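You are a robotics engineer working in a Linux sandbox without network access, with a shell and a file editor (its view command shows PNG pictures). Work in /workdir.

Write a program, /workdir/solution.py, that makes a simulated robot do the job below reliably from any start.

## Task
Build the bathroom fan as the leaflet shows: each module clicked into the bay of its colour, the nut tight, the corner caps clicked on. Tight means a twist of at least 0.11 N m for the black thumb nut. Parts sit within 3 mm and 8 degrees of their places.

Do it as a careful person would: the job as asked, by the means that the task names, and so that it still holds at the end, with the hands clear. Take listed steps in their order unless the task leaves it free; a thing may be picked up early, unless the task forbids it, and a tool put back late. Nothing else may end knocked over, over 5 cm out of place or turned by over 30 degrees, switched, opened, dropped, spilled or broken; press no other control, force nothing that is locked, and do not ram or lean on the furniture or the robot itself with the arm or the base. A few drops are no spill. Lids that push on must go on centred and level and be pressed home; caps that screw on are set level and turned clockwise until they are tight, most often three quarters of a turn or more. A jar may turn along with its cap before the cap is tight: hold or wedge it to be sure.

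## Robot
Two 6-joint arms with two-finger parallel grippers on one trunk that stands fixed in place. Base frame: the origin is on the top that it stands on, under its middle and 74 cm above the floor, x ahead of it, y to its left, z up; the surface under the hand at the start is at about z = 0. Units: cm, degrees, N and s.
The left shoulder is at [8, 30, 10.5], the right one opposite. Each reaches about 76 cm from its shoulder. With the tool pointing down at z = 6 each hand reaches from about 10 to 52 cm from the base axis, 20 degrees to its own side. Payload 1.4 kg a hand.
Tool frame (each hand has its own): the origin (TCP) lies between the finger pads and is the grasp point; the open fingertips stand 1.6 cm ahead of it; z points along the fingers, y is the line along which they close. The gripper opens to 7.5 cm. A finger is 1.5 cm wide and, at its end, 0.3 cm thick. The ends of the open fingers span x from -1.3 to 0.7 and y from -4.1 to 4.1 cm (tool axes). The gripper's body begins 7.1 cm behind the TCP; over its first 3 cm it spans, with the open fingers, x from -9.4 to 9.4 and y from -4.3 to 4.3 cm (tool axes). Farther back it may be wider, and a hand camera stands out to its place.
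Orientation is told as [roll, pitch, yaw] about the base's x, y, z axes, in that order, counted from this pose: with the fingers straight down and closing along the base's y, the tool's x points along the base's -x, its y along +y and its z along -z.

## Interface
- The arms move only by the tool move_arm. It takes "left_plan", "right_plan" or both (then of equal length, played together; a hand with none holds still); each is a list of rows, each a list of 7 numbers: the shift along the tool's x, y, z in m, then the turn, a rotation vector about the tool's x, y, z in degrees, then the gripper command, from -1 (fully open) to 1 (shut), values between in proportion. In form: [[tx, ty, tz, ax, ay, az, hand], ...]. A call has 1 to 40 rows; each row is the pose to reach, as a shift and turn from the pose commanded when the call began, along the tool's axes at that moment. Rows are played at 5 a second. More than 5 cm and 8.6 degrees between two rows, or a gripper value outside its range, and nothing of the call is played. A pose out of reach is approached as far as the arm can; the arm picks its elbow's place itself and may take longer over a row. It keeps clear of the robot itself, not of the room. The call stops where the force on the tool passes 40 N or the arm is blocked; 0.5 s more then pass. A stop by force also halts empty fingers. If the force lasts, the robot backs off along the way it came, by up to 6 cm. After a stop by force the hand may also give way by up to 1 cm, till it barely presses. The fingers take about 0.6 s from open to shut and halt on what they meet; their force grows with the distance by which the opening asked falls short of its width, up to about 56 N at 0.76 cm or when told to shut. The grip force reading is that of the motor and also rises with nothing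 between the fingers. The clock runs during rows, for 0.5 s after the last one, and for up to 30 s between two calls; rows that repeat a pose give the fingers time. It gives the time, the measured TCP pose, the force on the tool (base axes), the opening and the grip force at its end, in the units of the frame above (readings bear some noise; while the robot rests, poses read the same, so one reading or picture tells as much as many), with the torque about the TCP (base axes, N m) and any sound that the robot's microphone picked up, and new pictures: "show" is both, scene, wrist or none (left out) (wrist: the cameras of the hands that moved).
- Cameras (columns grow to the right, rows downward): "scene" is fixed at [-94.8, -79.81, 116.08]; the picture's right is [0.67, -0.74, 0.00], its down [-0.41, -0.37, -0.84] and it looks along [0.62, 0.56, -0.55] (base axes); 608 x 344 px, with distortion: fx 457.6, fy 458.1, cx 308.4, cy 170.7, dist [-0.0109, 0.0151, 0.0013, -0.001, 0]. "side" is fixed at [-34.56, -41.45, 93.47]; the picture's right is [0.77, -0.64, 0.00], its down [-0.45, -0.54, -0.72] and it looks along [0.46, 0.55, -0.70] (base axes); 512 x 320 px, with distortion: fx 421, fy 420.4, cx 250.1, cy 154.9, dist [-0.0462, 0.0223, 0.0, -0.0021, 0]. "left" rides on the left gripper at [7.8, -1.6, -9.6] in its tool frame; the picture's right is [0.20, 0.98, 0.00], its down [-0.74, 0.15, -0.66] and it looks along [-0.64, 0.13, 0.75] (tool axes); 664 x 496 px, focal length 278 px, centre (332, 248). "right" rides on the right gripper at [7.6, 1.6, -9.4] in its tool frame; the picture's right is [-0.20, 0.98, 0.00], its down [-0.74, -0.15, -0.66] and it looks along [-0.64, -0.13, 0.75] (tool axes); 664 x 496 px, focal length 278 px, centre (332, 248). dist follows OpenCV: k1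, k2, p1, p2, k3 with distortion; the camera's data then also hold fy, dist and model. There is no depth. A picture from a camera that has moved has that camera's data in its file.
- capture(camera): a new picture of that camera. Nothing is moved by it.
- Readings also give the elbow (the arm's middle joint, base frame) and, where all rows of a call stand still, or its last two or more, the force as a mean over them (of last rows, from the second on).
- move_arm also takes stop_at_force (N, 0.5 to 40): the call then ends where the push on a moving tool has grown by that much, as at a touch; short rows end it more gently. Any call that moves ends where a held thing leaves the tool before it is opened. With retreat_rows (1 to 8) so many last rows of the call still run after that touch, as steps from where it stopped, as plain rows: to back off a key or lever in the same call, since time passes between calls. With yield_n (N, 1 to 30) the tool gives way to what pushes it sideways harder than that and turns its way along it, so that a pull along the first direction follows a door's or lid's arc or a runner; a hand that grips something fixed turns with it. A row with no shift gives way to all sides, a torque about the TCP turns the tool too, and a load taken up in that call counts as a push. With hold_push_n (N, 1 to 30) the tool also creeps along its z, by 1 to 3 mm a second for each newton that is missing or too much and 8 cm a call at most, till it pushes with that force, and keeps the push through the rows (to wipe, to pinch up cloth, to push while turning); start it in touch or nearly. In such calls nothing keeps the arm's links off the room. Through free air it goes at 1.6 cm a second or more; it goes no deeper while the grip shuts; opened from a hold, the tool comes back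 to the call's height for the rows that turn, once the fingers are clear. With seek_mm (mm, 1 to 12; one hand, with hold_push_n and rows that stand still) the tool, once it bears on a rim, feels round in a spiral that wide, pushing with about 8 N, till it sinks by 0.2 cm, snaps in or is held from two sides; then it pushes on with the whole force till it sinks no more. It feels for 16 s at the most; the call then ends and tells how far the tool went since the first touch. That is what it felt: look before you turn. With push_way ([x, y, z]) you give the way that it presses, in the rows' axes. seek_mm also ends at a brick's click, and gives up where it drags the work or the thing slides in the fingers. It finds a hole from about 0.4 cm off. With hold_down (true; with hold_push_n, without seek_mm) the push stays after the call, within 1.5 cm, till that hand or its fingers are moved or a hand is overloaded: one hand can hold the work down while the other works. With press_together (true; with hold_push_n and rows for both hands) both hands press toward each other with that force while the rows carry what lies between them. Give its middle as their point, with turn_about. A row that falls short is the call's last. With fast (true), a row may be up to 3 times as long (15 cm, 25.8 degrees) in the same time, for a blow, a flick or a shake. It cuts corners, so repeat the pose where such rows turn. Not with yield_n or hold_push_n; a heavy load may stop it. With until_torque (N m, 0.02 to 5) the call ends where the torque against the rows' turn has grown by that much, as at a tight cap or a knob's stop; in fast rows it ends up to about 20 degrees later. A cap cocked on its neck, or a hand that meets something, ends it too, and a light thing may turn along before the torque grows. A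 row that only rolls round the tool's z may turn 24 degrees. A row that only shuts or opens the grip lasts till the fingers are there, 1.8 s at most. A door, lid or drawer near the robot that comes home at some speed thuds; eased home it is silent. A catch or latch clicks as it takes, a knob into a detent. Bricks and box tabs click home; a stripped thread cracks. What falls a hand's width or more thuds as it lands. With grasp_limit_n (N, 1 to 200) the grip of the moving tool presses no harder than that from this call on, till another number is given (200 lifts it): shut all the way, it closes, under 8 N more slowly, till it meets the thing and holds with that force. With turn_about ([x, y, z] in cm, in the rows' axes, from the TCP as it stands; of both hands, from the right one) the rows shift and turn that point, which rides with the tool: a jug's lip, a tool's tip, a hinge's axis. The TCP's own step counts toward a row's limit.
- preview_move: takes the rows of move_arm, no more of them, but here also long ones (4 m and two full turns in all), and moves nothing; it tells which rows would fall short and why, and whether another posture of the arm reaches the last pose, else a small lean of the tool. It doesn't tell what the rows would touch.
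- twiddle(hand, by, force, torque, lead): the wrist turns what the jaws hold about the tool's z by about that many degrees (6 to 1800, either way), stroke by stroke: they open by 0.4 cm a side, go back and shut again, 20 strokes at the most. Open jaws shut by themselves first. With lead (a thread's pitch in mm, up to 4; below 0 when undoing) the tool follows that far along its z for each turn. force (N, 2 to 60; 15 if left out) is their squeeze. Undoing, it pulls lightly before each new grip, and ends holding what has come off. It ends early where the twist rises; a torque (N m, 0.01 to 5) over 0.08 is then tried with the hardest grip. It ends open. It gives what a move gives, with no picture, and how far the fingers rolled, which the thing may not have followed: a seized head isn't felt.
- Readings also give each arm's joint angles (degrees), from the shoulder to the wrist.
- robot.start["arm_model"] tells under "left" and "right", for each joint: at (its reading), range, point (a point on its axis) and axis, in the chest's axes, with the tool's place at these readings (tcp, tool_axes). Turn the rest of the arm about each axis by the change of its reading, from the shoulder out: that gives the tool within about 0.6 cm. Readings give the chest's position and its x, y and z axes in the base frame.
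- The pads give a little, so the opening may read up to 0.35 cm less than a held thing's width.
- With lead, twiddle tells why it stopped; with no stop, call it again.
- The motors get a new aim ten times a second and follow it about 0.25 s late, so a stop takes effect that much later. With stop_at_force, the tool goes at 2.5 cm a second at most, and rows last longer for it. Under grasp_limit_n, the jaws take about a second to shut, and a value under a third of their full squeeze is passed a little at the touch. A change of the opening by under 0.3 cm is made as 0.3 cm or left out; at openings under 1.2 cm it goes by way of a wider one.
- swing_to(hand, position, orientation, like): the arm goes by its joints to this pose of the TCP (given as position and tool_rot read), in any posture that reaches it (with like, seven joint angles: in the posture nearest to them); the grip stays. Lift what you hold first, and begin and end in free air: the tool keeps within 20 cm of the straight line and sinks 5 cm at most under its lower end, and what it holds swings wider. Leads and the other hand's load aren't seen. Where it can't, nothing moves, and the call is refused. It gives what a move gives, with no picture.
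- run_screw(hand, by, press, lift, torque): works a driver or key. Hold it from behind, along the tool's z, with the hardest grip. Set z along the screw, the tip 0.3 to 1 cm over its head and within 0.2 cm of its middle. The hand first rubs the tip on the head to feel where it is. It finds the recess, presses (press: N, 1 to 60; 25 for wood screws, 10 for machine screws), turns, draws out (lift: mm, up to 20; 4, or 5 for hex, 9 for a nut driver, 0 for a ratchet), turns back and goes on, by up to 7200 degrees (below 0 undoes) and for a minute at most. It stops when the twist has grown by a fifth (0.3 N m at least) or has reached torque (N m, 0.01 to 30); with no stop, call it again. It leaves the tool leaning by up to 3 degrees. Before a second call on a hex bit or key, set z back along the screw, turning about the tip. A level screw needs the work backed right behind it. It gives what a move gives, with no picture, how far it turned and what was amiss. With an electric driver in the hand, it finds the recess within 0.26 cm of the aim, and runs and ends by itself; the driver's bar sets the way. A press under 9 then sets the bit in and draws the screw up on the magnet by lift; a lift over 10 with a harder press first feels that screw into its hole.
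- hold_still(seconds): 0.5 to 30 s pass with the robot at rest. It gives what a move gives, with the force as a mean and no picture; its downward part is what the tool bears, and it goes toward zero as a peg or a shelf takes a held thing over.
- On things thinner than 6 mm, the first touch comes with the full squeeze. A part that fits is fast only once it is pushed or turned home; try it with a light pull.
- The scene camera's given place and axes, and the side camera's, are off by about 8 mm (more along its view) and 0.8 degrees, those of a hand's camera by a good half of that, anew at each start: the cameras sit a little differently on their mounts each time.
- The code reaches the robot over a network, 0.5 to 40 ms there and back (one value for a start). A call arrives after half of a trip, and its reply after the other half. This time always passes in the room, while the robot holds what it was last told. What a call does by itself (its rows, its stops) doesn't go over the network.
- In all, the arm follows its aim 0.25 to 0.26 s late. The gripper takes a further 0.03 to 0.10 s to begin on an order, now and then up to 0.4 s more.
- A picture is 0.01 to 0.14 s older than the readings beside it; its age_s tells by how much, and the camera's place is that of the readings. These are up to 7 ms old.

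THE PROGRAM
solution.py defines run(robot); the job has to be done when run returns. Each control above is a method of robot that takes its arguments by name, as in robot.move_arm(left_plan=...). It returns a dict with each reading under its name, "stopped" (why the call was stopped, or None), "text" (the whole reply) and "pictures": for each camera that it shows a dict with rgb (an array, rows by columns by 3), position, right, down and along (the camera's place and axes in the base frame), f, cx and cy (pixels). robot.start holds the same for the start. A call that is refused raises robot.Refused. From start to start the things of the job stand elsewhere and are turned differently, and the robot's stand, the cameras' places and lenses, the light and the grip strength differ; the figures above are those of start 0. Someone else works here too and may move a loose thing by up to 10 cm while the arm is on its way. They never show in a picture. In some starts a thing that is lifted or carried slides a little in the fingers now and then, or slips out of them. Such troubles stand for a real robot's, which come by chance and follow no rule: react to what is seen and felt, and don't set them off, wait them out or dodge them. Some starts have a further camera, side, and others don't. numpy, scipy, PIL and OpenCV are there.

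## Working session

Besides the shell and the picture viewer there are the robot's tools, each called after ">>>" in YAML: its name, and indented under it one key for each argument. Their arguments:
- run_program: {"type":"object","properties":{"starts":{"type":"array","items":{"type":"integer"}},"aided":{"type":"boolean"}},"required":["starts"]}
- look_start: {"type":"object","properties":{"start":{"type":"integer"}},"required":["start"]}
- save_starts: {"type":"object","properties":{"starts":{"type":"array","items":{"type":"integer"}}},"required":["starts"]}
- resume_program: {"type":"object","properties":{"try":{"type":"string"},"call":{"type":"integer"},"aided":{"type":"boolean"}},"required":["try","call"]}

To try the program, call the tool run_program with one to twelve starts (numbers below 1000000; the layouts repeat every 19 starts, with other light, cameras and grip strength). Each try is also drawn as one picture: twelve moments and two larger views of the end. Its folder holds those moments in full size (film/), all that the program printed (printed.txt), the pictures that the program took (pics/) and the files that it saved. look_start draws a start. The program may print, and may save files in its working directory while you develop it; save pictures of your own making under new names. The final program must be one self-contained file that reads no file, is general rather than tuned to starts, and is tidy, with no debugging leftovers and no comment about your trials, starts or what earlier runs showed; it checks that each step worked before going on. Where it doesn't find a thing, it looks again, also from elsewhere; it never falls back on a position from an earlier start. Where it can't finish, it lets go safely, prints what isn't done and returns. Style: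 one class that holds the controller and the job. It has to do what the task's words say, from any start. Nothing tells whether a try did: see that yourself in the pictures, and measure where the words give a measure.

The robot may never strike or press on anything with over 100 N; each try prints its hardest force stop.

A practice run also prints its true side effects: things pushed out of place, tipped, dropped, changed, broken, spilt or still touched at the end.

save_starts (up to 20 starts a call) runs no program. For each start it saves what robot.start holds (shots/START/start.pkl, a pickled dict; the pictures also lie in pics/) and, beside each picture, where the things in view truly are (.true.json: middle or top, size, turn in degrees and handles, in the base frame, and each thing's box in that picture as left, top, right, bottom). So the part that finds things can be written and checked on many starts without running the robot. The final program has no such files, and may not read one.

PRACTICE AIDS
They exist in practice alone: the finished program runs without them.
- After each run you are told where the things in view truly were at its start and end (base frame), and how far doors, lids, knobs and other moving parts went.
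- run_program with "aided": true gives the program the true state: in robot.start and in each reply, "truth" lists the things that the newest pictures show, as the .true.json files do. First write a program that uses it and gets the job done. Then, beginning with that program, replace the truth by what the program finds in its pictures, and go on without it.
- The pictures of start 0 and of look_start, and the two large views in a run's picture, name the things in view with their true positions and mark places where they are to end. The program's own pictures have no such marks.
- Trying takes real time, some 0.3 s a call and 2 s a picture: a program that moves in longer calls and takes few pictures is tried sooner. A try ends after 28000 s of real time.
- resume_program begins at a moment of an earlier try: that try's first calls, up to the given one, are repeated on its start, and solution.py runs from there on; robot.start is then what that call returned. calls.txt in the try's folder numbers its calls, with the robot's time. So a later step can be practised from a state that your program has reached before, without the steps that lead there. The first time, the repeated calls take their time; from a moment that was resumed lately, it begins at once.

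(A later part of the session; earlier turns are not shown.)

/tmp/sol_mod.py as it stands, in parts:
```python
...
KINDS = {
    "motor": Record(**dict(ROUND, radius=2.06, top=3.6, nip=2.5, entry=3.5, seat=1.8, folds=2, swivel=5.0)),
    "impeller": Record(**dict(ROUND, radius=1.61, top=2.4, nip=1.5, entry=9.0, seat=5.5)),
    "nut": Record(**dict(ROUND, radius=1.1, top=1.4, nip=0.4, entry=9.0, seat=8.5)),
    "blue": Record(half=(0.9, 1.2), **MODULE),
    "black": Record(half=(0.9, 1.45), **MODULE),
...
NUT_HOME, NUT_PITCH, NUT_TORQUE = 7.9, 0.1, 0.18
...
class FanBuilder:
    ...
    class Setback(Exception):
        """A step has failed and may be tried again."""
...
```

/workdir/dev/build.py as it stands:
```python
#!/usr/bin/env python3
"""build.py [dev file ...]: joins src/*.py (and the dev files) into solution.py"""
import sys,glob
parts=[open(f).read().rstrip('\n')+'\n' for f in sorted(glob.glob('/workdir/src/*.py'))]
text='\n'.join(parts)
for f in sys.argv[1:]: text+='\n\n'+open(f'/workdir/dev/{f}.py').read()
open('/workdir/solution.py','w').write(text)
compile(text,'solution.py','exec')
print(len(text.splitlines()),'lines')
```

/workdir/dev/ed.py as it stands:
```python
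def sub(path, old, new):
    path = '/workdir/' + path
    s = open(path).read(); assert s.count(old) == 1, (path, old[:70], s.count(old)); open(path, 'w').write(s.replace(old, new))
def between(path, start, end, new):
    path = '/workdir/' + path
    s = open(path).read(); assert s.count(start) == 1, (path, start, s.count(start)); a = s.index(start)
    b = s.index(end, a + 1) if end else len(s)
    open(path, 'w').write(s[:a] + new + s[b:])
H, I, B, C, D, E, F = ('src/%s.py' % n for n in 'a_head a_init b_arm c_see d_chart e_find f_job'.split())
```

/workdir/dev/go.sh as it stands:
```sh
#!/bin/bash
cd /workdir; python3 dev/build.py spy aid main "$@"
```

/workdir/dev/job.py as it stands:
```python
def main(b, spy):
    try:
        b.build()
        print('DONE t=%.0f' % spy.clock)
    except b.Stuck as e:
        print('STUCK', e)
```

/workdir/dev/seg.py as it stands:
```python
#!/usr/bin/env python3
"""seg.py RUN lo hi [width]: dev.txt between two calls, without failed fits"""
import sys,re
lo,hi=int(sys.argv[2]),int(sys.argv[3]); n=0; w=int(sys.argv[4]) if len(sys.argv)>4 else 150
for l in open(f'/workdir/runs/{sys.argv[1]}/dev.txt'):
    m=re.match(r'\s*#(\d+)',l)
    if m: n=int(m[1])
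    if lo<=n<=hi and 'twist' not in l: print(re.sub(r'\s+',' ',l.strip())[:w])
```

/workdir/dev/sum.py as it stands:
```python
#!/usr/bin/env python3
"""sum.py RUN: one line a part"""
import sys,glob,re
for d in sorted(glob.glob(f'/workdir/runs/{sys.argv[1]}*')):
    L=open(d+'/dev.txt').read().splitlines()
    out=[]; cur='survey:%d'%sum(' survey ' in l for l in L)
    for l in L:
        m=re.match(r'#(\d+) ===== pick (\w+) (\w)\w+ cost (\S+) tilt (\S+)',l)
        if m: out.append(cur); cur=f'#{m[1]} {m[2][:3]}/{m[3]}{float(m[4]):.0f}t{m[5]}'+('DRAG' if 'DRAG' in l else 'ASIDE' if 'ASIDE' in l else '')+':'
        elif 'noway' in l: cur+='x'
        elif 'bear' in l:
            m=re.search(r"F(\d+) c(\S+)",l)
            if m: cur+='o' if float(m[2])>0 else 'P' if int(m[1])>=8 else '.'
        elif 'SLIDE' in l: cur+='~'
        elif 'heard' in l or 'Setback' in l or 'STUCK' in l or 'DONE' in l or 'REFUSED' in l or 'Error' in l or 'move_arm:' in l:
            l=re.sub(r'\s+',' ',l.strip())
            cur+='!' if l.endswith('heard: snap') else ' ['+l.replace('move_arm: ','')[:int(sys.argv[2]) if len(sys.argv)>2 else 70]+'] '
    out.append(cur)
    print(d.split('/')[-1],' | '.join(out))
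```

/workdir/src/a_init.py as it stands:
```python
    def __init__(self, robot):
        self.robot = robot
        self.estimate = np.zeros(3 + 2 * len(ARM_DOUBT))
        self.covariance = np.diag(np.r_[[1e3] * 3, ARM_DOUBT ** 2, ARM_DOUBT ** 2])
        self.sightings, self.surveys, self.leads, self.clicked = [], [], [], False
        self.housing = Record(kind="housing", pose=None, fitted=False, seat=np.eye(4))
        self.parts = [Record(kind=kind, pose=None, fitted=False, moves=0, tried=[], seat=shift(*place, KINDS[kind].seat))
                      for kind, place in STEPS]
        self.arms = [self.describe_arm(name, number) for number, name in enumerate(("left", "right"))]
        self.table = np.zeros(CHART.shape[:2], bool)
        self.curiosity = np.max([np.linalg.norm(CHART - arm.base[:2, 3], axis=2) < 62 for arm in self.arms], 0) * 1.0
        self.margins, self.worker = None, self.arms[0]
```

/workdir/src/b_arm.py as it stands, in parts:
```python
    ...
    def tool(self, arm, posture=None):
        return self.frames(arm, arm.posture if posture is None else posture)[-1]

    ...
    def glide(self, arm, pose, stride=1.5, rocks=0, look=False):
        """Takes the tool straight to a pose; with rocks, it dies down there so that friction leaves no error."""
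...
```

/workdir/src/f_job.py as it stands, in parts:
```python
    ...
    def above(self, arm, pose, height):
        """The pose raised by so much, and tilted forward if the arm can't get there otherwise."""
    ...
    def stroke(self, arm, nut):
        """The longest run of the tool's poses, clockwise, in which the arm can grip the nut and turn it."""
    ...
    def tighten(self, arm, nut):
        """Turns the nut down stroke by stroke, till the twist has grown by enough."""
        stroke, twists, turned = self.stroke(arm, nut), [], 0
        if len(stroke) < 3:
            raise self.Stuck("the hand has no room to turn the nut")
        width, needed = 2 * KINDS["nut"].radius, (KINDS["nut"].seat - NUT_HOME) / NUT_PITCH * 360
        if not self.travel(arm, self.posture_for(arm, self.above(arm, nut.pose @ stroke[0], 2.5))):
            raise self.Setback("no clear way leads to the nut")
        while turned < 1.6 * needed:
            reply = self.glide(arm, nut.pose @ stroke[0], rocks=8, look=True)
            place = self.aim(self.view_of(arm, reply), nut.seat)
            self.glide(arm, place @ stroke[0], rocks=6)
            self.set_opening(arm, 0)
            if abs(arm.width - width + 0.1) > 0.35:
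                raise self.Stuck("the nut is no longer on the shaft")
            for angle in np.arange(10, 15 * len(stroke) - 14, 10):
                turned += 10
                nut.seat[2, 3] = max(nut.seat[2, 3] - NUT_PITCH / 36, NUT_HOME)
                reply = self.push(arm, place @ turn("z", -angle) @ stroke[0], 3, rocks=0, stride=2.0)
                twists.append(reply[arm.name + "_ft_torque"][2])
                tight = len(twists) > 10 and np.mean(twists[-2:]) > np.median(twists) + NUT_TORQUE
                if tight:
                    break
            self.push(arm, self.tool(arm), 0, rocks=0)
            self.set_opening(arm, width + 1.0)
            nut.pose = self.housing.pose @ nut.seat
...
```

```bash
cd /workdir/dev && (echo "F='/workdir/src/f_job.py'"; sed -n '48,$p' /tmp/e1.py) > /tmp/e2.py && python3 - < /tmp/e2.py && ./go.sh job && sed -n '/def recover/,$p' ../src/f_job.py | head -70; ls ../runs/034_start18 ../runs/034_start18/pics | head -20; du -sh ../runs; df -h /workdir | tail -1
```

```text
2008 lines
    def recover(self, arm):
        """Brings a hand up into free air, and puts aside what it still holds."""
        load = arm.load
        if load and (self.clicked or load.part.fitted):
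            load.part.fitted = True
            self.release(arm)
        elif load and arm.width < load.width - 0.6:
            self.lose(load.part, self.tool(arm))
            arm.load = None
        elif not load and arm.grip == 1 and arm.width > 0.5:
            self.set_opening(arm, arm.width + 1.0)
        if self.clearance(arm, arm.posture[None], arm.width, load=arm.load).all[0] < 2:
            self.glide(arm, self.above(arm, self.tool(arm), 4.0))
        if arm.load:
            load.width = arm.width
            self.put_aside(arm)
            self.lose(load.part, load.part.pose)

    def persist(self, step, *arguments):
        """Repeats a step till it tells that it has worked, and recovers from each setback on the way."""
        for attempt in range(12):
            try:
                if attempt:
                    self.recover(self.worker)
                if step(*arguments):
                    return
            except (self.Setback, self.robot.Refused) as setback:
                print("Setback:", setback)
        raise self.Stuck("there were too many setbacks")

    def get_bearings(self):
        """Charts the table, finds the housing and the parts, and learns the errors of the arm at work."""
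        pictures, views = self.robot.start["pictures"], []
        fixed = [name for name in ("scene", "side") if name in pictures]
        if not self.surveys:
            views = [self.fixed_view(pictures[name]) for name in fixed]
            for view in views + [self.view_of(arm, self.robot.start) for arm in self.arms]:
                self.chart(view)
            for arm in self.arms:
                self.realign(arm, self.robot.start)
        for arm in self.arms:
            self.tuck(arm)
        for name in fixed:
            views.append(self.fixed_view(self.robot.capture(camera=name)["pictures"][name]))
            self.chart(views[-1])
        self.find_housing(views)
        self.learn_arm(self.worker)
        self.locate(self.parts, 40)
        return True

    def fit(self, part):
        """Finds a part, fetches it and makes it fast; gives False if something else had to be done first."""
        if not part.fitted:
            self.clicked = False
            self.insist_on(part)
            way = self.fetch(part)
            if way is None:
                return False
            part.seat = upright(np.linalg.solve(self.housing.pose, way.goal))
            self.put_in(way.arm, part)
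        if part.kind == "nut":
            self.tighten(self.worker, part)
        if KINDS[part.kind].clicks and not self.clicked:
            raise self.Stuck(f"the {part.kind} part doesn't click")
        return True

    def set_down(self, arm):
        """Lowers what a hand holds on whatever lies under it, and lets go of it."""
        for _ in range(40 if arm.load else 0):
            height = self.tool(arm)[2, 3]
../runs/034_start18:
calls.txt
dev.txt
film
film.png
log.pkl
pics
printed.txt
solution.py
state.pkl

../runs/034_start18/pics:
000_left.json
000_left.png
000_right.json
000_right.png
000_scene.json
000_scene.png
008_scene.json
008_scene.png
4.3G	../runs
/dev/vda        252G  5.9G   76G   8% /
```

```bash
cd /workdir/dev && cat > /tmp/e3.py <<'E'
from ed import *
sub(F,"stroke, twists, turned = self.stroke(arm, nut), [], 0","stroke, twists = self.stroke(arm, nut), self.twists")
sub(F,"(KINDS[\"nut\"].seat - NUT_HOME) / NUT_PITCH * 360","(KINDS[\"nut\"].seat - NUT_HOME) / NUT_PITCH * 36")
sub(F,"while turned < 1.6 * needed:","while len(twists) < 1.6 * needed:")
sub(F,"                turned += 10\n","")
sub(F,'''                self.glide(arm, self.above(arm, self.tool(arm), 4.0))
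                return
''','''                self.glide(arm, self.above(arm, self.tool(arm), 4.0))
                if len(twists) < 0.8 * needed:
                    raise self.Setback("the nut binds before it is down")
                return
''')
sub(F,'"""Turns the nut down stroke by stroke, till the twist has grown by enough."""','"""Turns the nut down stroke by stroke, reading the twist every 10 degrees, till that has grown by enough."""')
sub(I,"self.sightings, self.surveys, self.leads, self.clicked = [], [], [], False","self.sightings, self.surveys, self.leads, self.twists, self.clicked = [], [], [], [], False")
E
python3 - < /tmp/e3.py && ./go.sh job
```

```text
2009 lines
```

>>> run_program:
  starts: [113,101,102,103,104,105,106,107,108,109,110,111]

```text
start 113: the program ran to its end; ended at 1702 s after 783 calls; force stops 0; side effects: none; picture: runs/035_start113/film.png
truly, at the start (base frame, cm): fan motor middle [42.4, 32.3, 3.6], turned -78.0 degrees; grey impeller middle [13.3, 55.6, 1.2], turned -105.0 degrees; fan grille middle [40.4, 51.6, 1.9], turned -47.0 degrees; green timer module middle [33.2, -4.6, 0.9], turned -33.0 degrees; orange terminal block middle [28.1, 0.7, 0.9], turned -152.0 degrees; black capacitor middle [11.5, -1.0, 0.9], turned -51.0 degrees; blue damp sensor middle [16.7, -6.1, 0.9], turned 45.0 degrees; black thumb nut middle [41.7, 23.4, 0.7], turned -131.0 degrees; grey corner cap middle [36.8, 13.4, 0.7], turned -169.0 degrees; grey corner cap middle [30.5, 9.6, 0.7], turned 116.0 degrees; grey corner cap middle [26.4, 5.1, 0.7], turned 39.0 degrees; grey corner cap middle [38.6, -10.8, 0.7], turned 176.0 degrees; fan carton middle [52.0, -27.0, 8.5], turned -99.0 degrees; fan housing middle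 [26.5, 25.0, 5.9], turned -90.0 degrees; leaflet middle [57.9, 15.4, 13.3], turned -94.0 degrees
truly, at the end (base frame, cm): fan motor middle [26.6, 24.9, 5.4], turned -92.0 degrees; grey impeller middle [26.7, 24.9, 6.7], turned 164.0 degrees; fan grille middle [26.6, 24.9, 9.5], turned -90.0 degrees; green timer module middle [32.7, 24.9, 8.3], turned -91.0 degrees; orange terminal block middle [20.4, 24.9, 8.3], turned -89.0 degrees; black capacitor middle [26.6, 31.1, 8.3], turned -90.0 degrees; blue damp sensor middle [26.6, 18.8, 8.3], turned 90.0 degrees; black thumb nut middle [26.6, 24.9, 8.6], turned -94.0 degrees; grey corner cap middle [33.2, 31.5, 10.5], turned -78.0 degrees; grey corner cap middle [20.0, 18.3, 10.5], turned 117.0 degrees; grey corner cap middle [33.2, 18.3, 10.5], turned -63.0 degrees; fan carton middle [52.0, -27.0, 8.5], turned -99.0 degrees; fan housing middle [26.6, 24.9, 5.9], turned -90.0 degrees
DONE t=1702

start 101: the program ran to its end; ended at 1663 s after 784 calls; force stops 0; side effects: none; picture: runs/035_start101/film.png
truly, at the start (base frame, cm): fan motor middle [47.3, 57.0, 3.6], turned 3.0 degrees; grey impeller middle [13.0, 69.6, 1.2], turned 15.0 degrees; fan grille middle [31.4, 45.9, 1.9], turned -108.0 degrees; green timer module middle [27.2, 4.3, 0.9], turned 170.0 degrees; orange terminal block middle [40.2, -2.4, 0.9], turned -52.0 degrees; black capacitor middle [18.6, 2.9, 0.9], turned 69.0 degrees; blue damp sensor middle [28.9, -10.1, 0.9], turned -138.0 degrees; black thumb nut middle [23.0, 8.9, 0.7], turned -37.0 degrees; grey corner cap middle [33.5, 4.6, 0.7], turned 16.0 degrees; grey corner cap middle [40.1, 12.6, 0.7], turned -71.0 degrees; grey corner cap middle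 [33.3, -3.7, 0.7], turned -104.0 degrees; grey corner cap middle [13.8, 7.8, 0.7], turned -6.0 degrees; fan carton middle [52.0, -27.0, 8.5], turned -99.0 degrees; fan housing middle [26.5, 25.0, 5.9], turned -90.0 degrees; leaflet middle [57.2, 15.4, 13.3], turned -90.0 degrees
truly, at the end (base frame, cm): fan motor middle [26.5, 25.0, 5.4], turned -92.0 degrees; grey impeller middle [26.5, 25.1, 6.7], turned -78.0 degrees; fan grille middle [26.6, 25.0, 9.5], turned 180.0 degrees; green timer module middle [32.7, 25.0, 8.3], turned 89.0 degrees; black capacitor middle [26.6, 31.2, 8.3], turned 89.0 degrees; grey corner cap middle [19.9, 18.4, 10.5], turned 19.0 degrees; grey corner cap middle [33.1, 18.4, 10.5], turned -74.0 degrees; grey corner cap middle [33.2, 31.6, 10.5], turned 83.0 degrees; fan carton middle [52.7, -29.3, 8.5], turned -93.0 degrees; fan housing middle [26.5, 25.0, 5.9], turned -90.0 degrees
DONE t=1663

start 102: the program ran to its end; ended at 1309 s after 658 calls; force stops 0; side effects: none; picture: runs/035_start102/film.png
truly, at the start (base frame, cm): fan motor middle [35.2, 63.9, 3.6], turned -55.0 degrees; grey impeller middle [14.5, 46.1, 1.2], turned -47.0 degrees; fan grille middle [36.1, 49.4, 1.9], turned -84.0 degrees; green timer module middle [37.9, 1.4, 0.9], turned 71.0 degrees; orange terminal block middle [43.2, 32.0, 0.9], turned -102.0 degrees; black capacitor middle [20.8, 4.0, 0.9], turned -171.0 degrees; blue damp sensor middle [24.0, 10.1, 0.9], turned -104.0 degrees; black thumb nut middle [28.4, 3.2, 0.7], turned 28.0 degrees; grey corner cap middle [38.7, -4.2, 0.7], turned 158.0 degrees; grey corner cap middle [34.7, 37.5, 0.7], turned 168.0 degrees; grey corner cap middle [34.0, -1.2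, 0.7], turned 93.0 degrees; grey corner cap middle [25.2, -5.8, 0.7], turned 129.0 degrees; fan carton middle [52.0, -27.0, 8.5], turned -99.0 degrees; fan housing middle [26.5, 25.0, 5.9], turned -90.0 degrees; leaflet middle [57.3, 36.7, 13.3], turned -87.0 degrees
truly, at the end (base frame, cm): fan motor middle [26.5, 25.0, 5.4], turned -92.0 degrees; grey impeller middle [26.6, 25.1, 6.7], turned -140.0 degrees; fan grille middle [26.5, 25.0, 9.5], turned 180.0 degrees; green timer module middle [32.7, 25.0, 8.3], turned 91.0 degrees; black capacitor middle [26.5, 31.2, 8.3], turned -90.0 degrees; grey corner cap middle [19.9, 31.6, 10.5], turned 159.0 degrees; grey corner cap middle [33.1, 31.7, 10.5], turned 109.0 degrees; grey corner cap middle [19.9, 18.4, 10.5], turned 94.0 degrees; grey corner cap middle [33.1, 18.5, 10.5], turned 160.0 degrees; fan carton middle [52.0, -27.0, 8.5], turned -99.0 degrees; fan housing middle [26.5, 25.0, 5.9], turned -90.0 degrees
DONE t=1309

start 103: the program ran to its end; ended at 1313 s after 660 calls; force stops 0; side effects: none; picture: runs/035_start103/film.png
truly, at the start (base frame, cm): fan motor middle [15.5, 53.2, 3.6], turned 58.0 degrees; grey impeller middle [22.5, 66.1, 1.2], turned -78.0 degrees; fan grille middle [33.5, 46.5, 1.9], turned -90.0 degrees; green timer module middle [42.2, 30.1, 0.9], turned 152.0 degrees; orange terminal block middle [42.7, 16.1, 0.9], turned -64.0 degrees; black capacitor middle [25.3, 8.0, 0.9], turned 14.0 degrees; blue damp sensor middle [35.0, 9.6, 0.9], turned 173.0 degrees; black thumb nut middle [42.0, 10.0, 0.7], turned -92.0 degrees; grey corner cap middle [40.8, -1.5, 0.7], turned -143.0 degrees; grey corner cap middle [45.2, -1.3, 0.7], turned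 90.0 degrees; grey corner cap middle [2.4, 13.4, 0.7], turned -78.0 degrees; grey corner cap middle [28.0, -4.1, 0.7], turned 32.0 degrees; fan carton middle [52.0, -27.0, 8.5], turned -99.0 degrees; fan housing middle [26.5, 25.0, 5.9], turned -90.0 degrees; leaflet middle [56.5, 24.6, 13.3], turned -92.0 degrees
truly, at the end (base frame, cm): grey impeller middle [26.6, 25.1, 6.7], turned -176.0 degrees; fan grille middle [26.5, 25.1, 9.5], turned 180.0 degrees; green timer module middle [32.7, 25.0, 8.3], turned 90.0 degrees; black capacitor middle [26.5, 31.2, 8.3], turned 90.0 degrees; grey corner cap middle [33.1, 18.4, 10.5], turned -145.0 degrees; grey corner cap middle [33.1, 31.6, 10.5], turned -142.0 degrees; grey corner cap middle [19.9, 18.4, 10.5], turned -19.0 degrees; grey corner cap middle [19.9, 31.6, 10.5], turned 91.0 degrees; fan carton middle [52.0, -27.0, 8.5], turned -99.0 degrees; fan housing middle [26.5, 25.0, 5.9], turned -90.0 degrees
DONE t=1313

start 104: the program ran to its end; ended at 1642 s after 784 calls; force stops 0; side effects: none; picture: runs/035_start104/film.png
truly, at the start (base frame, cm): fan motor middle [53.2, -36.2, 3.6], turned 152.0 degrees; grey impeller middle [55.3, -62.8, 1.2], turned 67.0 degrees; fan grille middle [33.2, -52.5, 1.9], turned -43.0 degrees; green timer module middle [20.8, -13.2, 0.9], turned 178.0 degrees; orange terminal block middle [39.0, -17.7, 0.9], turned 36.0 degrees; black capacitor middle [33.0, -16.5, 0.9], turned -42.0 degrees; blue damp sensor middle [12.4, -20.8, 0.9], turned 22.0 degrees; black thumb nut middle [12.4, -34.4, 0.7], turned -91.0 degrees; grey corner cap middle [26.3, -14.8, 0.7], turned -145.0 degrees; grey corner cap middle [14.8, -15.0, 0.7],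 turned 142.0 degrees; grey corner cap middle [24.4, -9.1, 0.7], turned -22.0 degrees; grey corner cap middle [29.5, -6.7, 0.7], turned 128.0 degrees; leaflet middle [1.3, -53.2, 13.3], turned 134.0 degrees; fan housing middle [27.2, -29.3, 5.9], turned 135.0 degrees
truly, at the end (base frame, cm): fan motor middle [27.2, -29.4, 5.4], turned 133.0 degrees; grey impeller middle [27.3, -29.4, 6.7], turned 139.0 degrees; fan grille middle [27.3, -29.3, 9.5], turned -45.0 degrees; orange terminal block middle [31.5, -25.0, 8.3], turned -45.0 degrees; black capacitor middle [31.5, -33.7, 8.3], turned -45.0 degrees; blue damp sensor middle [22.9, -25.0, 8.3], turned -45.0 degrees; black thumb nut middle [27.2, -29.4, 8.6], turned -50.0 degrees; grey corner cap middle [27.2, -20.0, 10.5], turned -130.0 degrees; grey corner cap middle [17.9, -29.3, 10.5], turned 96.0 degrees; grey corner cap middle [27.2, -38.7, 10.5], turned -128.0 degrees; grey corner cap middle [36.5, -29.4, 10.5], turned 23.0 degrees; leaflet middle [1.3, -53.2, 13.3], turned 134.0 degrees; fan housing middle [27.2, -29.3, 5.9], turned 135.0 degrees
DONE t=1642

start 105: the program ran to its end; ended at 1223 s after 650 calls; force stops 0; side effects: none; picture: runs/035_start105/film.png
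truly, at the start (base frame, cm): fan motor middle [40.5, 26.4, 3.6], turned 70.0 degrees; grey impeller middle [12.8, 59.6, 1.2], turned 46.0 degrees; fan grille middle [32.7, 46.1, 1.9], turned -119.0 degrees; green timer module middle [39.3, 16.7, 0.9], turned 51.0 degrees; orange terminal block middle [38.3, -0.9, 0.9], turned 36.0 degrees; black capacitor middle [29.2, 9.8, 0.9], turned -111.0 degrees; blue damp sensor middle [20.2, 5.6, 0.9], turned -122.0 degrees; black thumb nut middle [35.7, 11.6, 0.7], turned -165.0 degrees; grey corner cap middle [11.0, 4.5, 0.7], turned 154.0 degrees; grey corner cap middle [19.9, -14.5, 0.7], turned 101.0 degrees; grey corner cap middle [43.5, -10.2, 0.7], turned 68.0 degrees; grey corner cap middle [48.1, 6.0, 0.7], turned 162.0 degrees; fan carton middle [52.0, -27.0, 8.5], turned -99.0 degrees; fan housing middle [26.5, 25.0, 5.9], turned -90.0 degrees; leaflet middle [62.0, 34.1, 13.3], turned -88.0 degrees
truly, at the end (base frame, cm): fan motor middle [26.5, 25.0, 5.4], turned 88.0 degrees; grey impeller middle [26.4, 25.1, 6.7], turned -50.0 degrees; fan grille middle [26.5, 24.9, 9.5], turned 180.0 degrees; green timer module middle [32.6, 25.0, 8.3], turned 90.0 degrees; black capacitor middle [26.5, 31.1, 8.3], turned -90.0 degrees; grey corner cap middle [33.1, 31.6, 10.5], turned -117.0 degrees; grey corner cap middle [33.0, 18.4, 10.5], turned -169.0 degrees; grey corner cap middle [19.8, 18.4, 10.5], turned 127.0 degrees; fan carton middle [52.0, -27.0, 8.5], turned -99.0 degrees; fan housing middle [26.5, 25.0, 5.9], turned -90.0 degrees
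DONE t=1223

start 106: the program ran to its end; ended at 1148 s after 570 calls; force stops 0; side effects: none; picture: runs/035_start106/film.png
truly, at the start (base frame, cm): fan motor middle [44.3, 19.3, 3.6], turned 59.0 degrees; grey impeller middle [51.2, 16.6, 1.2], turned -158.0 degrees; fan grille middle [58.8, -4.8, 1.9], turned -170.0 degrees; green timer module middle [37.4, 16.4, 0.9], turned -43.0 degrees; black capacitor middle [30.8, -10.1, 0.9], turned 7.0 degrees; blue damp sensor middle [1.9, 9.3, 0.9], turned 100.0 degrees; grey corner cap middle [41.4, -11.0, 0.7], turned 165.0 degrees; fan housing middle [35.0, 3.5, 5.9], turned -180.0 degrees
truly, at the end (base frame, cm): fan motor middle [34.9, 3.6, 5.4], turned -2.0 degrees; grey impeller middle [34.9, 3.7, 6.7], turned -117.0 degrees; fan grille middle [58.8, -4.8, 1.9], turned -170.0 degrees; green timer module middle [34.9, -2.5, 8.5], turned 0.0 degrees; orange terminal block middle [34.9, 9.7, 8.3], turned 179.0 degrees; black capacitor middle [41.1, 3.6, 8.3], turned 0.0 degrees; blue damp sensor middle [28.8, 3.6, 8.3], turned -180.0 degrees; black thumb nut middle [34.9, 3.6, 8.6], turned -4.0 degrees; grey corner cap middle [41.4, -11.0, 0.7], turned 165.0 degrees; fan housing middle [34.9, 3.6, 5.9], turned 180.0 degrees
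STUCK

start 107: the program ran to its end; ended at 1355 s after 676 calls; force stops 0; side effects: none; picture: runs/035_start107/film.png
truly, at the start (base frame, cm): fan motor middle [2.7, 43.3, 3.6], turned 60.0 degrees; grey impeller middle [21.3, 65.5, 1.2], turned -146.0 degrees; fan grille middle [33.5, 47.1, 1.9], turned -91.0 degrees; green timer module middle [27.9, 3.3, 0.9], turned -4.0 degrees; orange terminal block middle [29.6, -2.6, 0.9], turned -132.0 degrees; black capacitor middle [40.7, 28.9, 0.9], turned 172.0 degrees; blue damp sensor middle [28.9, 7.8, 0.9], turned -152.0 degrees; black thumb nut middle [40.3, 22.5, 0.7], turned 67.0 degrees; grey corner cap middle [36.6, 11.5, 0.7], turned 163.0 degrees; grey corner cap middle [39.3, 4.9, 0.7], turned -27.0 degrees; grey corner cap middle [21.1, -3.3, 0.7], turned 113.0 degrees; grey corner cap middle [35.7, -2.0, 0.7], turned 62.0 degrees; fan carton middle [52.1, -26.8, 8.5], turned -99.0 degrees; fan housing middle [26.5, 25.0, 5.9], turned -90.0 degrees; leaflet middle [57.4, 26.8, 13.3], turned -85.0 degrees
truly, at the end (base frame, cm): fan motor middle [26.5, 24.9, 5.4], turned -92.0 degrees; grey impeller middle [26.6, 24.8, 6.7], turned 119.0 degrees; fan grille middle [26.6, 24.9, 9.5], turned -180.0 degrees; green timer module middle [32.7, 24.9, 8.3], turned 90.0 degrees; orange terminal block middle [20.4, 24.9, 8.3], turned -90.0 degrees; blue damp sensor middle [26.5, 18.8, 8.3], turned -91.0 degrees; grey corner cap middle [19.9, 18.3, 10.5], turned 163.0 degrees; grey corner cap middle [33.1, 31.5, 10.5], turned -26.0 degrees; grey corner cap middle [33.1, 18.3, 10.5], turned 143.0 degrees; fan carton middle [52.1, -26.8, 8.5], turned -99.0 degrees; fan housing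 middle [26.5, 24.9, 5.9], turned -90.0 degrees
DONE t=1355

start 108: the program ran to its end; ended at 1652 s after 775 calls; force stops 0; side effects: none; picture: runs/035_start108/film.png
truly, at the start (base frame, cm): fan motor middle [17.6, 46.6, 3.6], turned 41.0 degrees; grey impeller middle [30.9, 64.9, 1.2], turned 89.0 degrees; fan grille middle [34.6, 47.9, 1.9], turned 81.0 degrees; green timer module middle [17.4, -9.5, 0.9], turned 92.0 degrees; orange terminal block middle [23.4, 10.9, 0.9], turned 4.0 degrees; black capacitor middle [40.2, 23.4, 0.9], turned 162.0 degrees; blue damp sensor middle [35.9, 7.5, 0.9], turned -141.0 degrees; black thumb nut middle [7.3, 13.7, 0.7], turned -77.0 degrees; grey corner cap middle [28.9, 10.9, 0.7], turned 83.0 degrees; grey corner cap middle [39.0, -16.4, 0.7], turned 92.0 degrees; grey corner cap middle [11.7, -2.9, 0.7], turned 74.0 degrees; grey corner cap middle [21.6, 5.9, 0.7], turned 178.0 degrees; fan carton middle [52.1, -26.9, 8.5], turned -99.0 degrees; fan housing middle [26.5, 25.0, 5.9], turned -90.0 degrees; leaflet middle [61.8, 12.9, 13.3], turned -90.0 degrees
truly, at the end (base frame, cm): fan motor middle [26.4, 24.9, 5.4], turned -92.0 degrees; grey impeller middle [26.4, 25.0, 6.7], turned -38.0 degrees; fan grille middle [26.4, 24.9, 9.5], turned 0.0 degrees; green timer module middle [32.6, 25.0, 8.3], turned 90.0 degrees; black capacitor middle [26.4, 31.1, 8.3], turned 90.0 degrees; grey corner cap middle [19.8, 18.4, 10.5], turned -8.0 degrees; grey corner cap middle [33.0, 18.4, 10.5], turned 136.0 degrees; grey corner cap middle [33.0, 31.6, 10.5], turned -122.0 degrees; fan carton middle [53.2, -27.5, 8.5], turned -93.0 degrees; fan housing middle [26.4, 25.0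, 5.9], turned -90.0 degrees
DONE t=1652

start 109: the program ran to its end; ended at 1193 s after 620 calls; force stops 0; side effects: none; picture: runs/035_start109/film.png
truly, at the start (base frame, cm): fan motor middle [21.6, 63.4, 3.6], turned 178.0 degrees; grey impeller middle [13.0, 53.6, 1.2], turned 34.0 degrees; fan grille middle [36.7, 49.9, 1.9], turned 93.0 degrees; green timer module middle [45.3, 19.7, 0.9], turned -141.0 degrees; orange terminal block middle [31.0, 11.7, 0.9], turned 110.0 degrees; black capacitor middle [25.6, 4.0, 0.9], turned -108.0 degrees; blue damp sensor middle [23.4, -2.5, 0.9], turned 18.0 degrees; black thumb nut middle [43.7, 7.7, 0.7], turned 65.0 degrees; grey corner cap middle [13.9, 19.0, 0.7], turned -51.0 degrees; grey corner cap middle [31.6, -0.1, 0.7], turned 129.0 degrees; grey corner cap middle [38.6, 6.5, 0.7], turned -16.0 degrees; grey corner cap middle [41.4, 26.8, 0.7], turned -154.0 degrees; fan carton middle [52.0, -27.0, 8.5], turned -99.0 degrees; fan housing middle [26.5, 25.0, 5.9], turned -90.0 degrees; leaflet middle [60.9, 25.0, 13.3], turned -90.0 degrees
truly, at the end (base frame, cm): fan motor middle [26.5, 24.9, 5.4], turned 88.0 degrees; grey impeller middle [26.5, 25.0, 6.7], turned -89.0 degrees; fan grille middle [26.6, 24.9, 9.5], turned 90.0 degrees; green timer module middle [32.6, 24.9, 8.3], turned -90.0 degrees; blue damp sensor middle [26.5, 18.8, 8.3], turned 90.0 degrees; grey corner cap middle [19.9, 18.4, 10.5], turned -82.0 degrees; grey corner cap middle [33.1, 31.5, 10.5], turned -171.0 degrees; grey corner cap middle [33.1, 18.3, 10.5], turned -17.0 degrees; fan carton middle [52.0, -27.0, 8.5], turned -99.0 degrees; fan housing middle [26.5, 25.0, 5.9], turned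 -90.0 degrees
DONE t=1192

start 110: the program ran to its end; ended at 1321 s after 659 calls; force stops 0; side effects: none; picture: runs/035_start110/film.png
truly, at the start (base frame, cm): fan motor middle [16.0, 47.2, 3.6], turned 169.0 degrees; grey impeller middle [24.6, 67.5, 1.2], turned 178.0 degrees; fan grille middle [33.9, 47.7, 1.9], turned -64.0 degrees; green timer module middle [29.6, -4.4, 0.9], turned -41.0 degrees; orange terminal block middle [45.1, -6.4, 0.9], turned -93.0 degrees; black capacitor middle [9.4, 18.0, 0.9], turned -149.0 degrees; blue damp sensor middle [32.7, 10.5, 0.9], turned -165.0 degrees; black thumb nut middle [22.9, -2.2, 0.7], turned -72.0 degrees; grey corner cap middle [15.9, 24.5, 0.7], turned 177.0 degrees; grey corner cap middle [31.5, 6.4, 0.7], turned -10.0 degrees; grey corner cap middle [24.2, 11.1, 0.7], turned 27.0 degrees; grey corner cap middle [22.6, 1.9, 0.7], turned -155.0 degrees; fan carton middle [52.0, -26.9, 8.5], turned -99.0 degrees; fan housing middle [26.5, 25.0, 5.9], turned -90.0 degrees; leaflet middle [58.8, 23.3, 13.3], turned -93.0 degrees
truly, at the end (base frame, cm): fan motor middle [26.5, 25.0, 5.4], turned 88.0 degrees; grey impeller middle [26.5, 24.9, 6.7], turned 84.0 degrees; fan grille middle [26.6, 25.1, 9.5], turned -90.0 degrees; green timer module middle [32.7, 25.1, 8.3], turned -91.0 degrees; orange terminal block middle [20.4, 25.1, 8.3], turned -91.0 degrees; black thumb nut middle [26.5, 25.0, 8.6], turned -46.0 degrees; grey corner cap middle [33.1, 31.7, 10.5], turned -153.0 degrees; grey corner cap middle [19.9, 31.7, 10.5], turned -69.0 degrees; grey corner cap middle [33.1, 18.5, 10.5], turned 29.0 degrees; grey corner cap middle [19.9, 18.5, 10.5],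 turned -122.0 degrees; fan carton middle [52.0, -26.9, 8.5], turned -99.0 degrees; fan housing middle [26.5, 25.1, 5.9], turned -90.0 degrees
DONE t=1321

start 111: the program ran to its end; ended at 1237 s after 638 calls; force stops 0; side effects: none; picture: runs/035_start111/film.png
truly, at the start (base frame, cm): fan motor middle [43.4, 24.6, 3.6], turned -70.0 degrees; grey impeller middle [19.7, 51.3, 1.2], turned 151.0 degrees; fan grille middle [40.8, 46.6, 1.9], turned 90.0 degrees; green timer module middle [47.3, 10.3, 0.9], turned 117.0 degrees; orange terminal block middle [18.7, 1.1, 0.9], turned 176.0 degrees; blue damp sensor middle [28.4, 6.5, 0.9], turned 129.0 degrees; black thumb nut middle [13.0, 12.6, 0.7], turned 141.0 degrees; grey corner cap middle [15.9, -10.5, 0.7], turned -89.0 degrees; grey corner cap middle [23.0, 8.6, 0.7], turned 46.0 degrees; grey corner cap middle [39.8, 17.4, 0.7], turned 90.0 degrees; grey corner cap middle [48.0, 4.0, 0.7], turned 42.0 degrees; fan carton middle [52.0, -27.0, 8.5], turned -99.0 degrees; fan housing middle [26.5, 25.0, 5.9], turned -90.0 degrees; leaflet middle [62.6, 18.6, 13.3], turned -89.0 degrees
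truly, at the end (base frame, cm): fan motor middle [26.5, 25.0, 5.4], turned -92.0 degrees; grey impeller middle [26.5, 24.9, 6.7], turned 92.0 degrees; fan grille middle [26.5, 25.0, 9.5], turned 90.0 degrees; orange terminal block middle [20.3, 25.0, 8.3], turned -91.0 degrees; black capacitor middle [26.4, 31.2, 8.3], turned 90.0 degrees; blue damp sensor middle [26.5, 18.9, 8.3], turned 90.0 degrees; grey corner cap middle [33.1, 18.4, 10.5], turned -29.0 degrees; grey corner cap middle [19.9, 18.4, 10.5], turned 46.0 degrees; grey corner cap middle [19.8, 31.6, 10.5], turned 60.0 degrees; grey corner cap middle [33.0, 31.6, 10.5], turned -78.0 degrees; fan carton middle [52.0, -27.0, 8.5], turned -99.0 degrees; fan housing middle [26.5, 25.0, 5.9], turned -90.0 degrees
DONE t=1236
```

```bash
cd /workdir; python3 dev/sum.py 035 70
```

```text
035_start101 survey:31 | #44 mot/l2t10: [Setback: the motor part isn't where it was]  | #54 mot/l2t10: [Setback: the motor part isn't where it was]  [#58 left hand out of reach, approached as far as the arm can: row 1 (r]  | #71 mot/l2t10: [Setback: the motor part has moved]  | #74 mot/l3t15:..P | #95 imp/l0t0:....P | #118 nut/l0t0:..oo.oo.oo [Setback: the nut part doesn't go in] . | #160 nut/l0t0:..oo.oo.oo [Setback: the nut part doesn't go in] . | #205 nut/l0t0:..oo.oo.oo [Setback: the nut part doesn't go in] . | #249 nut/l0t0:..ooP | #578 blu/l1t5:..o.PP!P | #602 bla/l0t0:..o.P!P | #626 ora/l3t5:...PP!P | #650 gre/l1t0:..o.PP!P | #675 gri/l0t0:.oo.P | #696 cap/l3t0:.oo.!. | #720 cap/l4t5:...!P | #741 cap/l3t0:.o.!P | #760 cap/l3t0:.oo.!P [DONE t=1663] 
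035_start102 survey:15 | #35 mot/l3t10:.o.P | #57 imp/l0t0:....P | #79 nut/l0t0:..oo.oo.oo [Setback: the nut part doesn't go in] . | #120 nut/l0t0:..oP | #448 blu/l1t0:..o.PP!P | #472 bla/l0t0:..o.P!P | #496 ora/l6t0:..oo.o.P!P | #526 gre/l2t0:...PP!P | #551 gri/l0t0:..P | #571 cap/l4t0:.o..!P | #593 cap/l3t0:...!P | #615 cap/l3t0:..!P | #634 cap/l4t0:...!P [DONE t=1309] 
035_start103 survey:21 | #54 mot/l4t10:..P | #75 imp/l0t0:.o...P | #98 nut/l3t0:..P | #424 blu/l2t10:...PP!P | #447 bla/l1t5:..o.P!P | #470 ora/l6t0:...P!P | #493 gre/l8t5:..ooPP!P | #518 gri/l0t0:..P | #536 cap/l4t0:.o..!P | #557 cap/l4t10:..!P | #576 cap/l4t5:..!P | #596 cap/l5t10:.oo.oo.oo [Setback: the cap part doesn't go in] . | #637 cap/l3t0:.o.!P [DONE t=1313] 
035_start104 survey:70 | #145 mot/r2t10:..P | #165 imp/r6t30:....P | #235 nut/r2t21DRAG: | #252 nut/r4t0:..P | #580 blu/r2t0:...PP!P | #603 bla/r3t15:..oP!P | #625 ora/r1t0:...PP!P | #648 gre/r2t5:...P!P | #672 gri/r0t0:.o.P | #691 cap/r3t0:.o.!P | #714 cap/r3t5:.o.!P | #733 cap/r4t5:..!P | #753 cap/r3t0: [Setback: the cap part isn't where it was]  | #761 cap/r3t0:...!P [DONE t=1642] 
035_start105 survey:22 | #52 mot/l3t10:..P | #72 imp/l0t0:....P | #93 nut/l0t0: [Setback: the fingers didn't get hold of the nut part]  | #105 nut/l0t0:..P | #433 blu/l0t0:..ooPP!P | #458 bla/l0t0:..o.P!P | #481 ora/l1t0:..ooP!P | #504 gre/l4t0: [#515 heard: thud | stopped in row 7 (left hand): the held thing left t]  [Setback: the arm was stopped on its way]  | #520 gre/l2t5:..o.PP!P | #546 gri/l0t0:..P | #565 cap/l5t5:.o.!P | #585 cap/l6t20:..!P | #605 cap/l3t0:.o.!P | #626 cap/l3t0: [Setback: the cap part has moved]  | #629 cap/l3t0:.o.!P [DONE t=1223] 
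035_start106 survey:22 [#1 swing_to: heard: thud]  | #46 mot/l4t10:.o.P | #65 imp/l3t5:...P | #86 nut/l1t5:..P | #429 blu/r2t5:..PP!P | #453 bla/r5t25:..!o. | #475 ora/r7t30:..oo.PP!P [#504 right hand out of reach, approached as far as the arm can: row 1 ]  | #506 gre/l4t20:..oo.ooPPPP [#539 left hand out of reach, approached as far as the arm can: row 1 (] PPPPPPPPPPPP [STUCK] 
035_start107 survey:19 | #39 mot/l4t10:.oo.oo.oo [Setback: the motor part doesn't go in] . | #85 mot/l2t10: [#94 stopped in row 4 (left hand): the held thing left the tool; the co]  [Setback: the motor part isn't held as it should be]  | #99 mot/l2t10:.o.P | #121 imp/l0t0:.o...P | #143 nut/l3t0:..ooP | #472 blu/l0t0:..oo.PP!P | #496 bla/l4t0:...P!P | #520 ora/l1t0:...P!P | #544 gre/l1t0: [Setback: the green part isn't where it was]  | #552 gre/l2t0:...PP!P | #577 gri/l0t0:.o.P | #596 cap/l4t0:.o.!P | #615 cap/l3t0:...!P | #635 cap/l3t0:..!P | #653 cap/l3t0:..!P [DONE t=1355] 
035_start108 survey:65 | #164 mot/l3t10:.o.P | #186 imp/l0t0:....P | #211 nut/l7t15: [Setback: the nut part has moved]  | #215 nut/l0t0:..oo.P | #547 blu/l0t0:..o.PP!P | #571 bla/l1t0:..o.P!P | #595 ora/l5t5: [Setback: the orange part has moved]  | #598 ora/l3t0:...P!P | #620 gre/l1t0:..P!P | #642 gri/l1t0:.oo.P | #664 cap/l12t30:.oo.oo.!P | #693 cap/l6t25: [Setback: the cap part isn't where it was]  | #705 cap/l6t15:..!P | #724 cap/l8t10: [Setback: the cap part isn't where it was]  | #734 cap/l3t5:..!P | #752 cap/l3t0:...!P [DONE t=1652] 
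035_start109 survey:18 | #51 mot/l2t10:.o.P | #73 imp/l0t0:....P | #96 nut/l1t0:..P | #423 blu/l0t0:..o.PP!P | #447 bla/l0t0:...P!P | #469 ora/l2t5:...PP!P | #492 gre/l7t0:...PP!P | #515 gri/l0t0:.o.P | #535 cap/l6t0:.o..!P | #557 cap/l5t10:.o.!P | #577 cap/l3t0:..!P | #596 cap/l3t0:...!P [DONE t=1192] 
035_start110 survey:20 | #53 mot/l2t10:~.o.P | #75 imp/l0t0:....P | #96 nut/l0t0:..P | #423 blu/l1t0:..o.PP!P | #446 bla/l11t15:..oPP!P | #469 ora/l8t25:..oo.oP!P | #502 gre/l1t0:...PP!P | #526 gri/l0t0:.o.P | #549 cap/l14t35DRAG: | #567 cap/l8t5:...!P | #589 cap/l3t0:.o..!P | #610 cap/l5t10:..!P | #628 cap/l3t0: [Setback: the cap part isn't where it was]  | #637 cap/l4t5:..!P [DONE t=1321] 
035_start111 survey:17 | #46 mot/l5t10:.o.P | #67 imp/l0t0:....P | #87 nut/l0t0:..P | #413 blu/l1t0:..o.P!P | #438 bla/l1t0:...P!P | #464 ora/l1t0:..ooP!P | #491 gre/l7t10:...PPPPP!P | #525 gri/l1t5:..P | #547 cap/l5t5:.o.!P | #571 cap/l3t5:.o.!P | #591 cap/l3t5:..!P | #612 cap/l8t15:..P!P [DONE t=1236] 
035_start113 survey:77 [#158 the right forearm leant on something, up to 5 N]  | #204 mot/l5t10:.o.P | #224 imp/l0t0:....P | #244 nut/l4t0:..P | #575 blu/l1t0:..o.PP!P | #601 bla/l2t0:..o.P!P | #627 ora/l1t0:...P!P | #653 gre/l1t0:..PPPP! | #677 gri/l0t0:.o.P | #699 cap/l3t0:...!P | #719 cap/l3t5:.o.!P | #738 cap/l4t5:.o.!P | #760 cap/l4t5:.o.!P [DONE t=1702] 
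```

```bash
cd /workdir && python3 dev/seg.py 035_start106 515 575 150; for s in 101 108 113 104; do echo == $s; grep ' survey ' runs/035_start$s/dev.txt | awk '{printf "%s%s ", $1, substr($3,1,1)}'; echo; grep ' survey ' runs/035_start$s/dev.txt | sed 's/.*miss//' | uniq -c; done
```

```text
#516 green q0.95 n36 off 0.04 0.02 -0.00 0.2 -0.1 1.6
#516 green q0.97 n36 off 0.13 -0.04 -0.08 0.2 -0.6 0.9
#518 green q0.97 n78 off 0.00 0.00 0.00 -0.0 0.1 0.1
#518 green q1.00 n79 off 0.07 0.02 -0.05 0.2 0.2 0.3
#520 bear green h0.15 F2 c0.0 -> Fz 3 at [ 0.08 -0.19 0.54] None
#521 rim correction [-0.08 0.02 0.13]
#522 green q0.97 n77 off 0.00 0.00 0.01 -0.0 0.1 0.0
#522 green q0.99 n78 off -0.00 0.01 0.01 0.3 0.2 0.2
#522 housing q0.88 n98 off -0.07 -0.11 0.12 -0.5 -0.3 0.1
#523 green q0.99 n78 off -0.00 0.00 -0.00 0.0 0.1 0.0
#523 green q1.00 n79 off -0.03 0.01 0.01 0.5 0.4 0.3
#523 housing q0.84 n75 off -0.06 -0.11 0.11 -0.3 -0.5 0.1
#524 bear green h0.15 F2 c0.0 -> Fz 4 at [ 0.1 -0.04 0.33] None
#525 bear green h0.30 F3 c0.2 -> Fz 5 at [ 0.13 -0.18 0.34] None
#526 bear green h0.30 F3 c0.5 -> Fz 5 at [ 0.02 -0.3 0.32] None
#527 green q0.96 n76 off 0.00 0.00 0.01 0.0 0.1 -0.0
#527 green q0.97 n77 off -0.02 0.01 0.01 0.4 0.6 0.2
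#527 housing q0.87 n92 off -0.06 -0.13 0.12 -0.5 -0.4 0.1
#528 green q0.99 n78 off -0.00 0.00 -0.00 0.0 0.1 0.0
#528 green q0.99 n78 off -0.03 0.01 0.01 0.5 0.5 0.3
#528 housing q0.84 n75 off -0.06 -0.15 0.12 -0.4 -0.4 0.1
#529 green q0.95 n75 off -0.00 0.00 -0.00 -0.0 0.1 0.0
#529 green q0.97 n77 off -0.05 0.01 0.02 0.5 0.4 0.3
#529 housing q0.84 n83 off -0.09 -0.16 0.13 -0.5 -0.4 0.1
#530 green q0.96 n76 off -0.00 0.00 0.00 0.0 0.1 -0.0
#530 green q0.97 n77 off -0.04 0.01 0.02 0.5 0.3 0.2
#530 housing q0.84 n81 off -0.02 -0.10 0.16 -0.6 -0.5 0.2
#531 bear green h0.15 F2 c0.0 -> Fz 2 at [ 0.2 -0. 0.26] None
#532 bear green h0.30 F3 c0.2 -> Fz 4 at [ 0.15 -0.35 0.25] None
#533 bear green h0.30 F3 c0.5 -> Fz 6 at [ 0. -0.38 0.27] None
#534 bear (press) F9 c0.0 Fz 10 [-0.08 0.32 0.12 0.33 0.02 0.27]
#535 bear (press) F14 c0.0 Fz 15 [-0.11 0.31 0. 0.51 0.22 0.05]
#536 bear (press) F19 c0.0 Fz 18 [-0.13 0.4 -0.1 0.96 0.21 -0.06]
#537 bear (press) F24 c0.0 Fz 22 [-0.28 0.56 -0.33 1.62 0.6 0.03]
#539 move_arm: left hand out of reach, approached as far as the arm can: row 1 (row 1: the arm can't take that pose from this posture; short by 0.0 cm
#546 bear (press) F12 c0.0 Fz 10 [-0.25 -0.04 -0.1 -0.1 0.81 -0.21]
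#547 bear (press) F19 c0.0 Fz 20 [-0.41 -0.08 -0.22 0.09 1.11 -0.42]
#548 bear (press) F26 c0.0 Fz 24 [-0.55 0.12 -0.67 0.64 1.91 -0.47]
#549 bear (press) F33 c0.0 Fz 29 [-0.69 0.06 -1.03 0.84 2.81 -0.36]
#555 bear (press) F12 c0.0 Fz 12 [-0.14 -0.07 -0.12 0.17 0.5 -0.31]
#556 bear (press) F19 c0.0 Fz 19 [-0.27 -0.05 -0.26 0.27 0.9 -0.35]
#557 bear (press) F26 c0.0 Fz 24 [-0.48 0.06 -0.64 0.83 1.6 -0.3 ]
#558 bear (press) F33 c0.0 Fz 29 [-0.59 0.07 -1.05 1.02 2.2 -0.3 ]
#564 bear (press) F12 c0.0 Fz 14 [-0.16 -0.04 -0.1 0.08 0.6 -0.14]
#565 bear (press) F19 c0.0 Fz 19 [-0.28 -0.03 -0.25 -0.1 0.91 -0.21]
#566 bear (press) F26 c0.0 Fz 25 [-0.51 0.1 -0.7 0.64 1.7 -0.27]
#567 bear (press) F33 c0.0 Fz 29 [-0.59 0.07 -1.05 0.84 2.2 -0.18]
Stopped: the green part doesn't click
Not done: green, grille, cap, cap, cap, cap
STUCK
== 101
#9l #12l #14l #18l #20l #22l #24l #26l #28l #30l #32l #34l #36l #39l #42l #44l #50l #52l #54l #61l #63l #65l #67l #69l #71l #158l #160l #203l #205l #247l #249l 
      8  ['motor', 'impeller', 'nut', 'blue', 'black', 'orange', 'green', 'grille', 'cap', 'cap', 'cap', 'cap']
      1  ['motor', 'impeller', 'nut', 'blue', 'black', 'green', 'grille', 'cap', 'cap']
      1  ['motor', 'impeller', 'nut', 'black', 'grille', 'cap']
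      1  ['motor', 'impeller', 'nut', 'grille']
      1  ['motor', 'impeller', 'grille']
      1  ['motor', 'impeller']
      3  ['impeller']
      9  ['motor']
      6  ['nut']
== 108
#10l #12l #15l #17l #19l #21l #24l #26l #28l #33r #35r #37r #39r #41r #45l #47l #49l #51l #54l #56l #61l #63l #65l #67l #70l #72l #74l #78l #80l #83l #86l #88l #90l #92l #95l #97l #100l #105l #108l #111l #114l #116l #120l #122l #124l #128l #132r #135r #137r #139r #141r #144r #146r #148r #151r #156l #158l #160l #162l #164l #700l #703l #705l #732l #734l 
      3  ['motor', 'impeller', 'nut', 'blue', 'black', 'orange', 'green', 'grille', 'cap', 'cap', 'cap', 'cap']
      3  ['motor', 'impeller', 'nut', 'blue', 'black', 'orange', 'green', 'cap', 'cap', 'cap', 'cap']
      3  ['motor', 'impeller', 'nut', 'blue', 'orange', 'green', 'cap', 'cap', 'cap', 'cap']
      1  ['motor', 'impeller', 'nut', 'orange', 'green', 'cap', 'cap', 'cap', 'cap']
      1  ['motor', 'impeller', 'nut', 'orange', 'green', 'cap', 'cap', 'cap']
      1  ['motor', 'impeller', 'nut', 'orange', 'green', 'cap']
      1  ['motor', 'impeller', 'nut', 'blue', 'orange', 'green']
      1  ['motor', 'impeller', 'nut', 'blue', 'green']
      1  ['motor', 'impeller', 'blue', 'green']
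      2  ['motor', 'blue', 'green']
      3  ['motor', 'green']
     40  ['motor']
      2  ['cap']
      1  ['cap', 'cap']
      2  ['cap']
== 113
#10l #12l #14l #16l #18l #20l #22l #24l #26l #29l #31l #35l #37l #39l #44l #47l #49l #52l #57l #59l #61l #64l #67l #69l #71l #73l #75l #78l #80l #84l #86l #88l #91l #95r #97r #100r #103r #105r #107r #110r #112r #116l #120l #124l #128l #132l #134l #136l #138l #141l #143l #145l #149r #151r #153r #156r #158r #162r #165r #167r #169r #173l #175l #178l #180l #183l #188l #190l #192l #195l #197l #200l #202l #204l #573l #575l #653l 
      7  ['motor', 'impeller', 'nut', 'blue', 'black', 'orange', 'green', 'grille', 'cap', 'cap', 'cap', 'cap']
      1  ['motor', 'impeller', 'nut', 'blue', 'black', 'orange', 'green', 'grille', 'cap']
      1  ['motor', 'impeller', 'nut', 'blue', 'black', 'grille']
      1  ['motor', 'impeller', 'nut', 'grille']
      1  ['motor', 'impeller', 'nut']
      2  ['motor', 'impeller']
     59  ['motor']
      2  ['motor', 'nut', 'blue', 'black', 'orange', 'green', 'cap', 'cap', 'cap', 'cap']
      2  ['blue', 'black', 'orange', 'green', 'cap', 'cap', 'cap', 'cap']
      1  ['green', 'cap', 'cap', 'cap']
== 104
#10r #12r #14r #17r #20r #24r #27r #29r #31r #33r #35r #37r #39r #41r #43r #45r #48r #52r #54r #56r #59r #61r #64r #66r #69r #73r #75r #78r #81r #84r #87r #89r #92r #94r #97r #100r #102r #105r #112l #114l #116l #119l #121l #123l #126l #129l #133l #141r #145r #191r #195r #197r #199r #203r #206r #208r #210r #212r #216r #221r #223r #225r #227r #229r #231r #233r #235r #252r #759r #761r 
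      6  ['motor', 'impeller', 'nut', 'blue', 'black', 'orange', 'green', 'grille', 'cap', 'cap', 'cap', 'cap']
      1  ['motor', 'impeller', 'nut', 'blue', 'black', 'orange', 'green', 'cap', 'cap', 'cap', 'cap']
      3  ['motor', 'impeller', 'nut', 'blue', 'green', 'cap', 'cap', 'cap', 'cap']
      1  ['motor', 'impeller', 'nut', 'blue', 'green', 'cap', 'cap']
      1  ['motor', 'impeller', 'nut', 'cap']
      1  ['motor', 'impeller', 'nut']
     14  ['impeller', 'nut']
     41  ['nut']
      2  ['cap']
```

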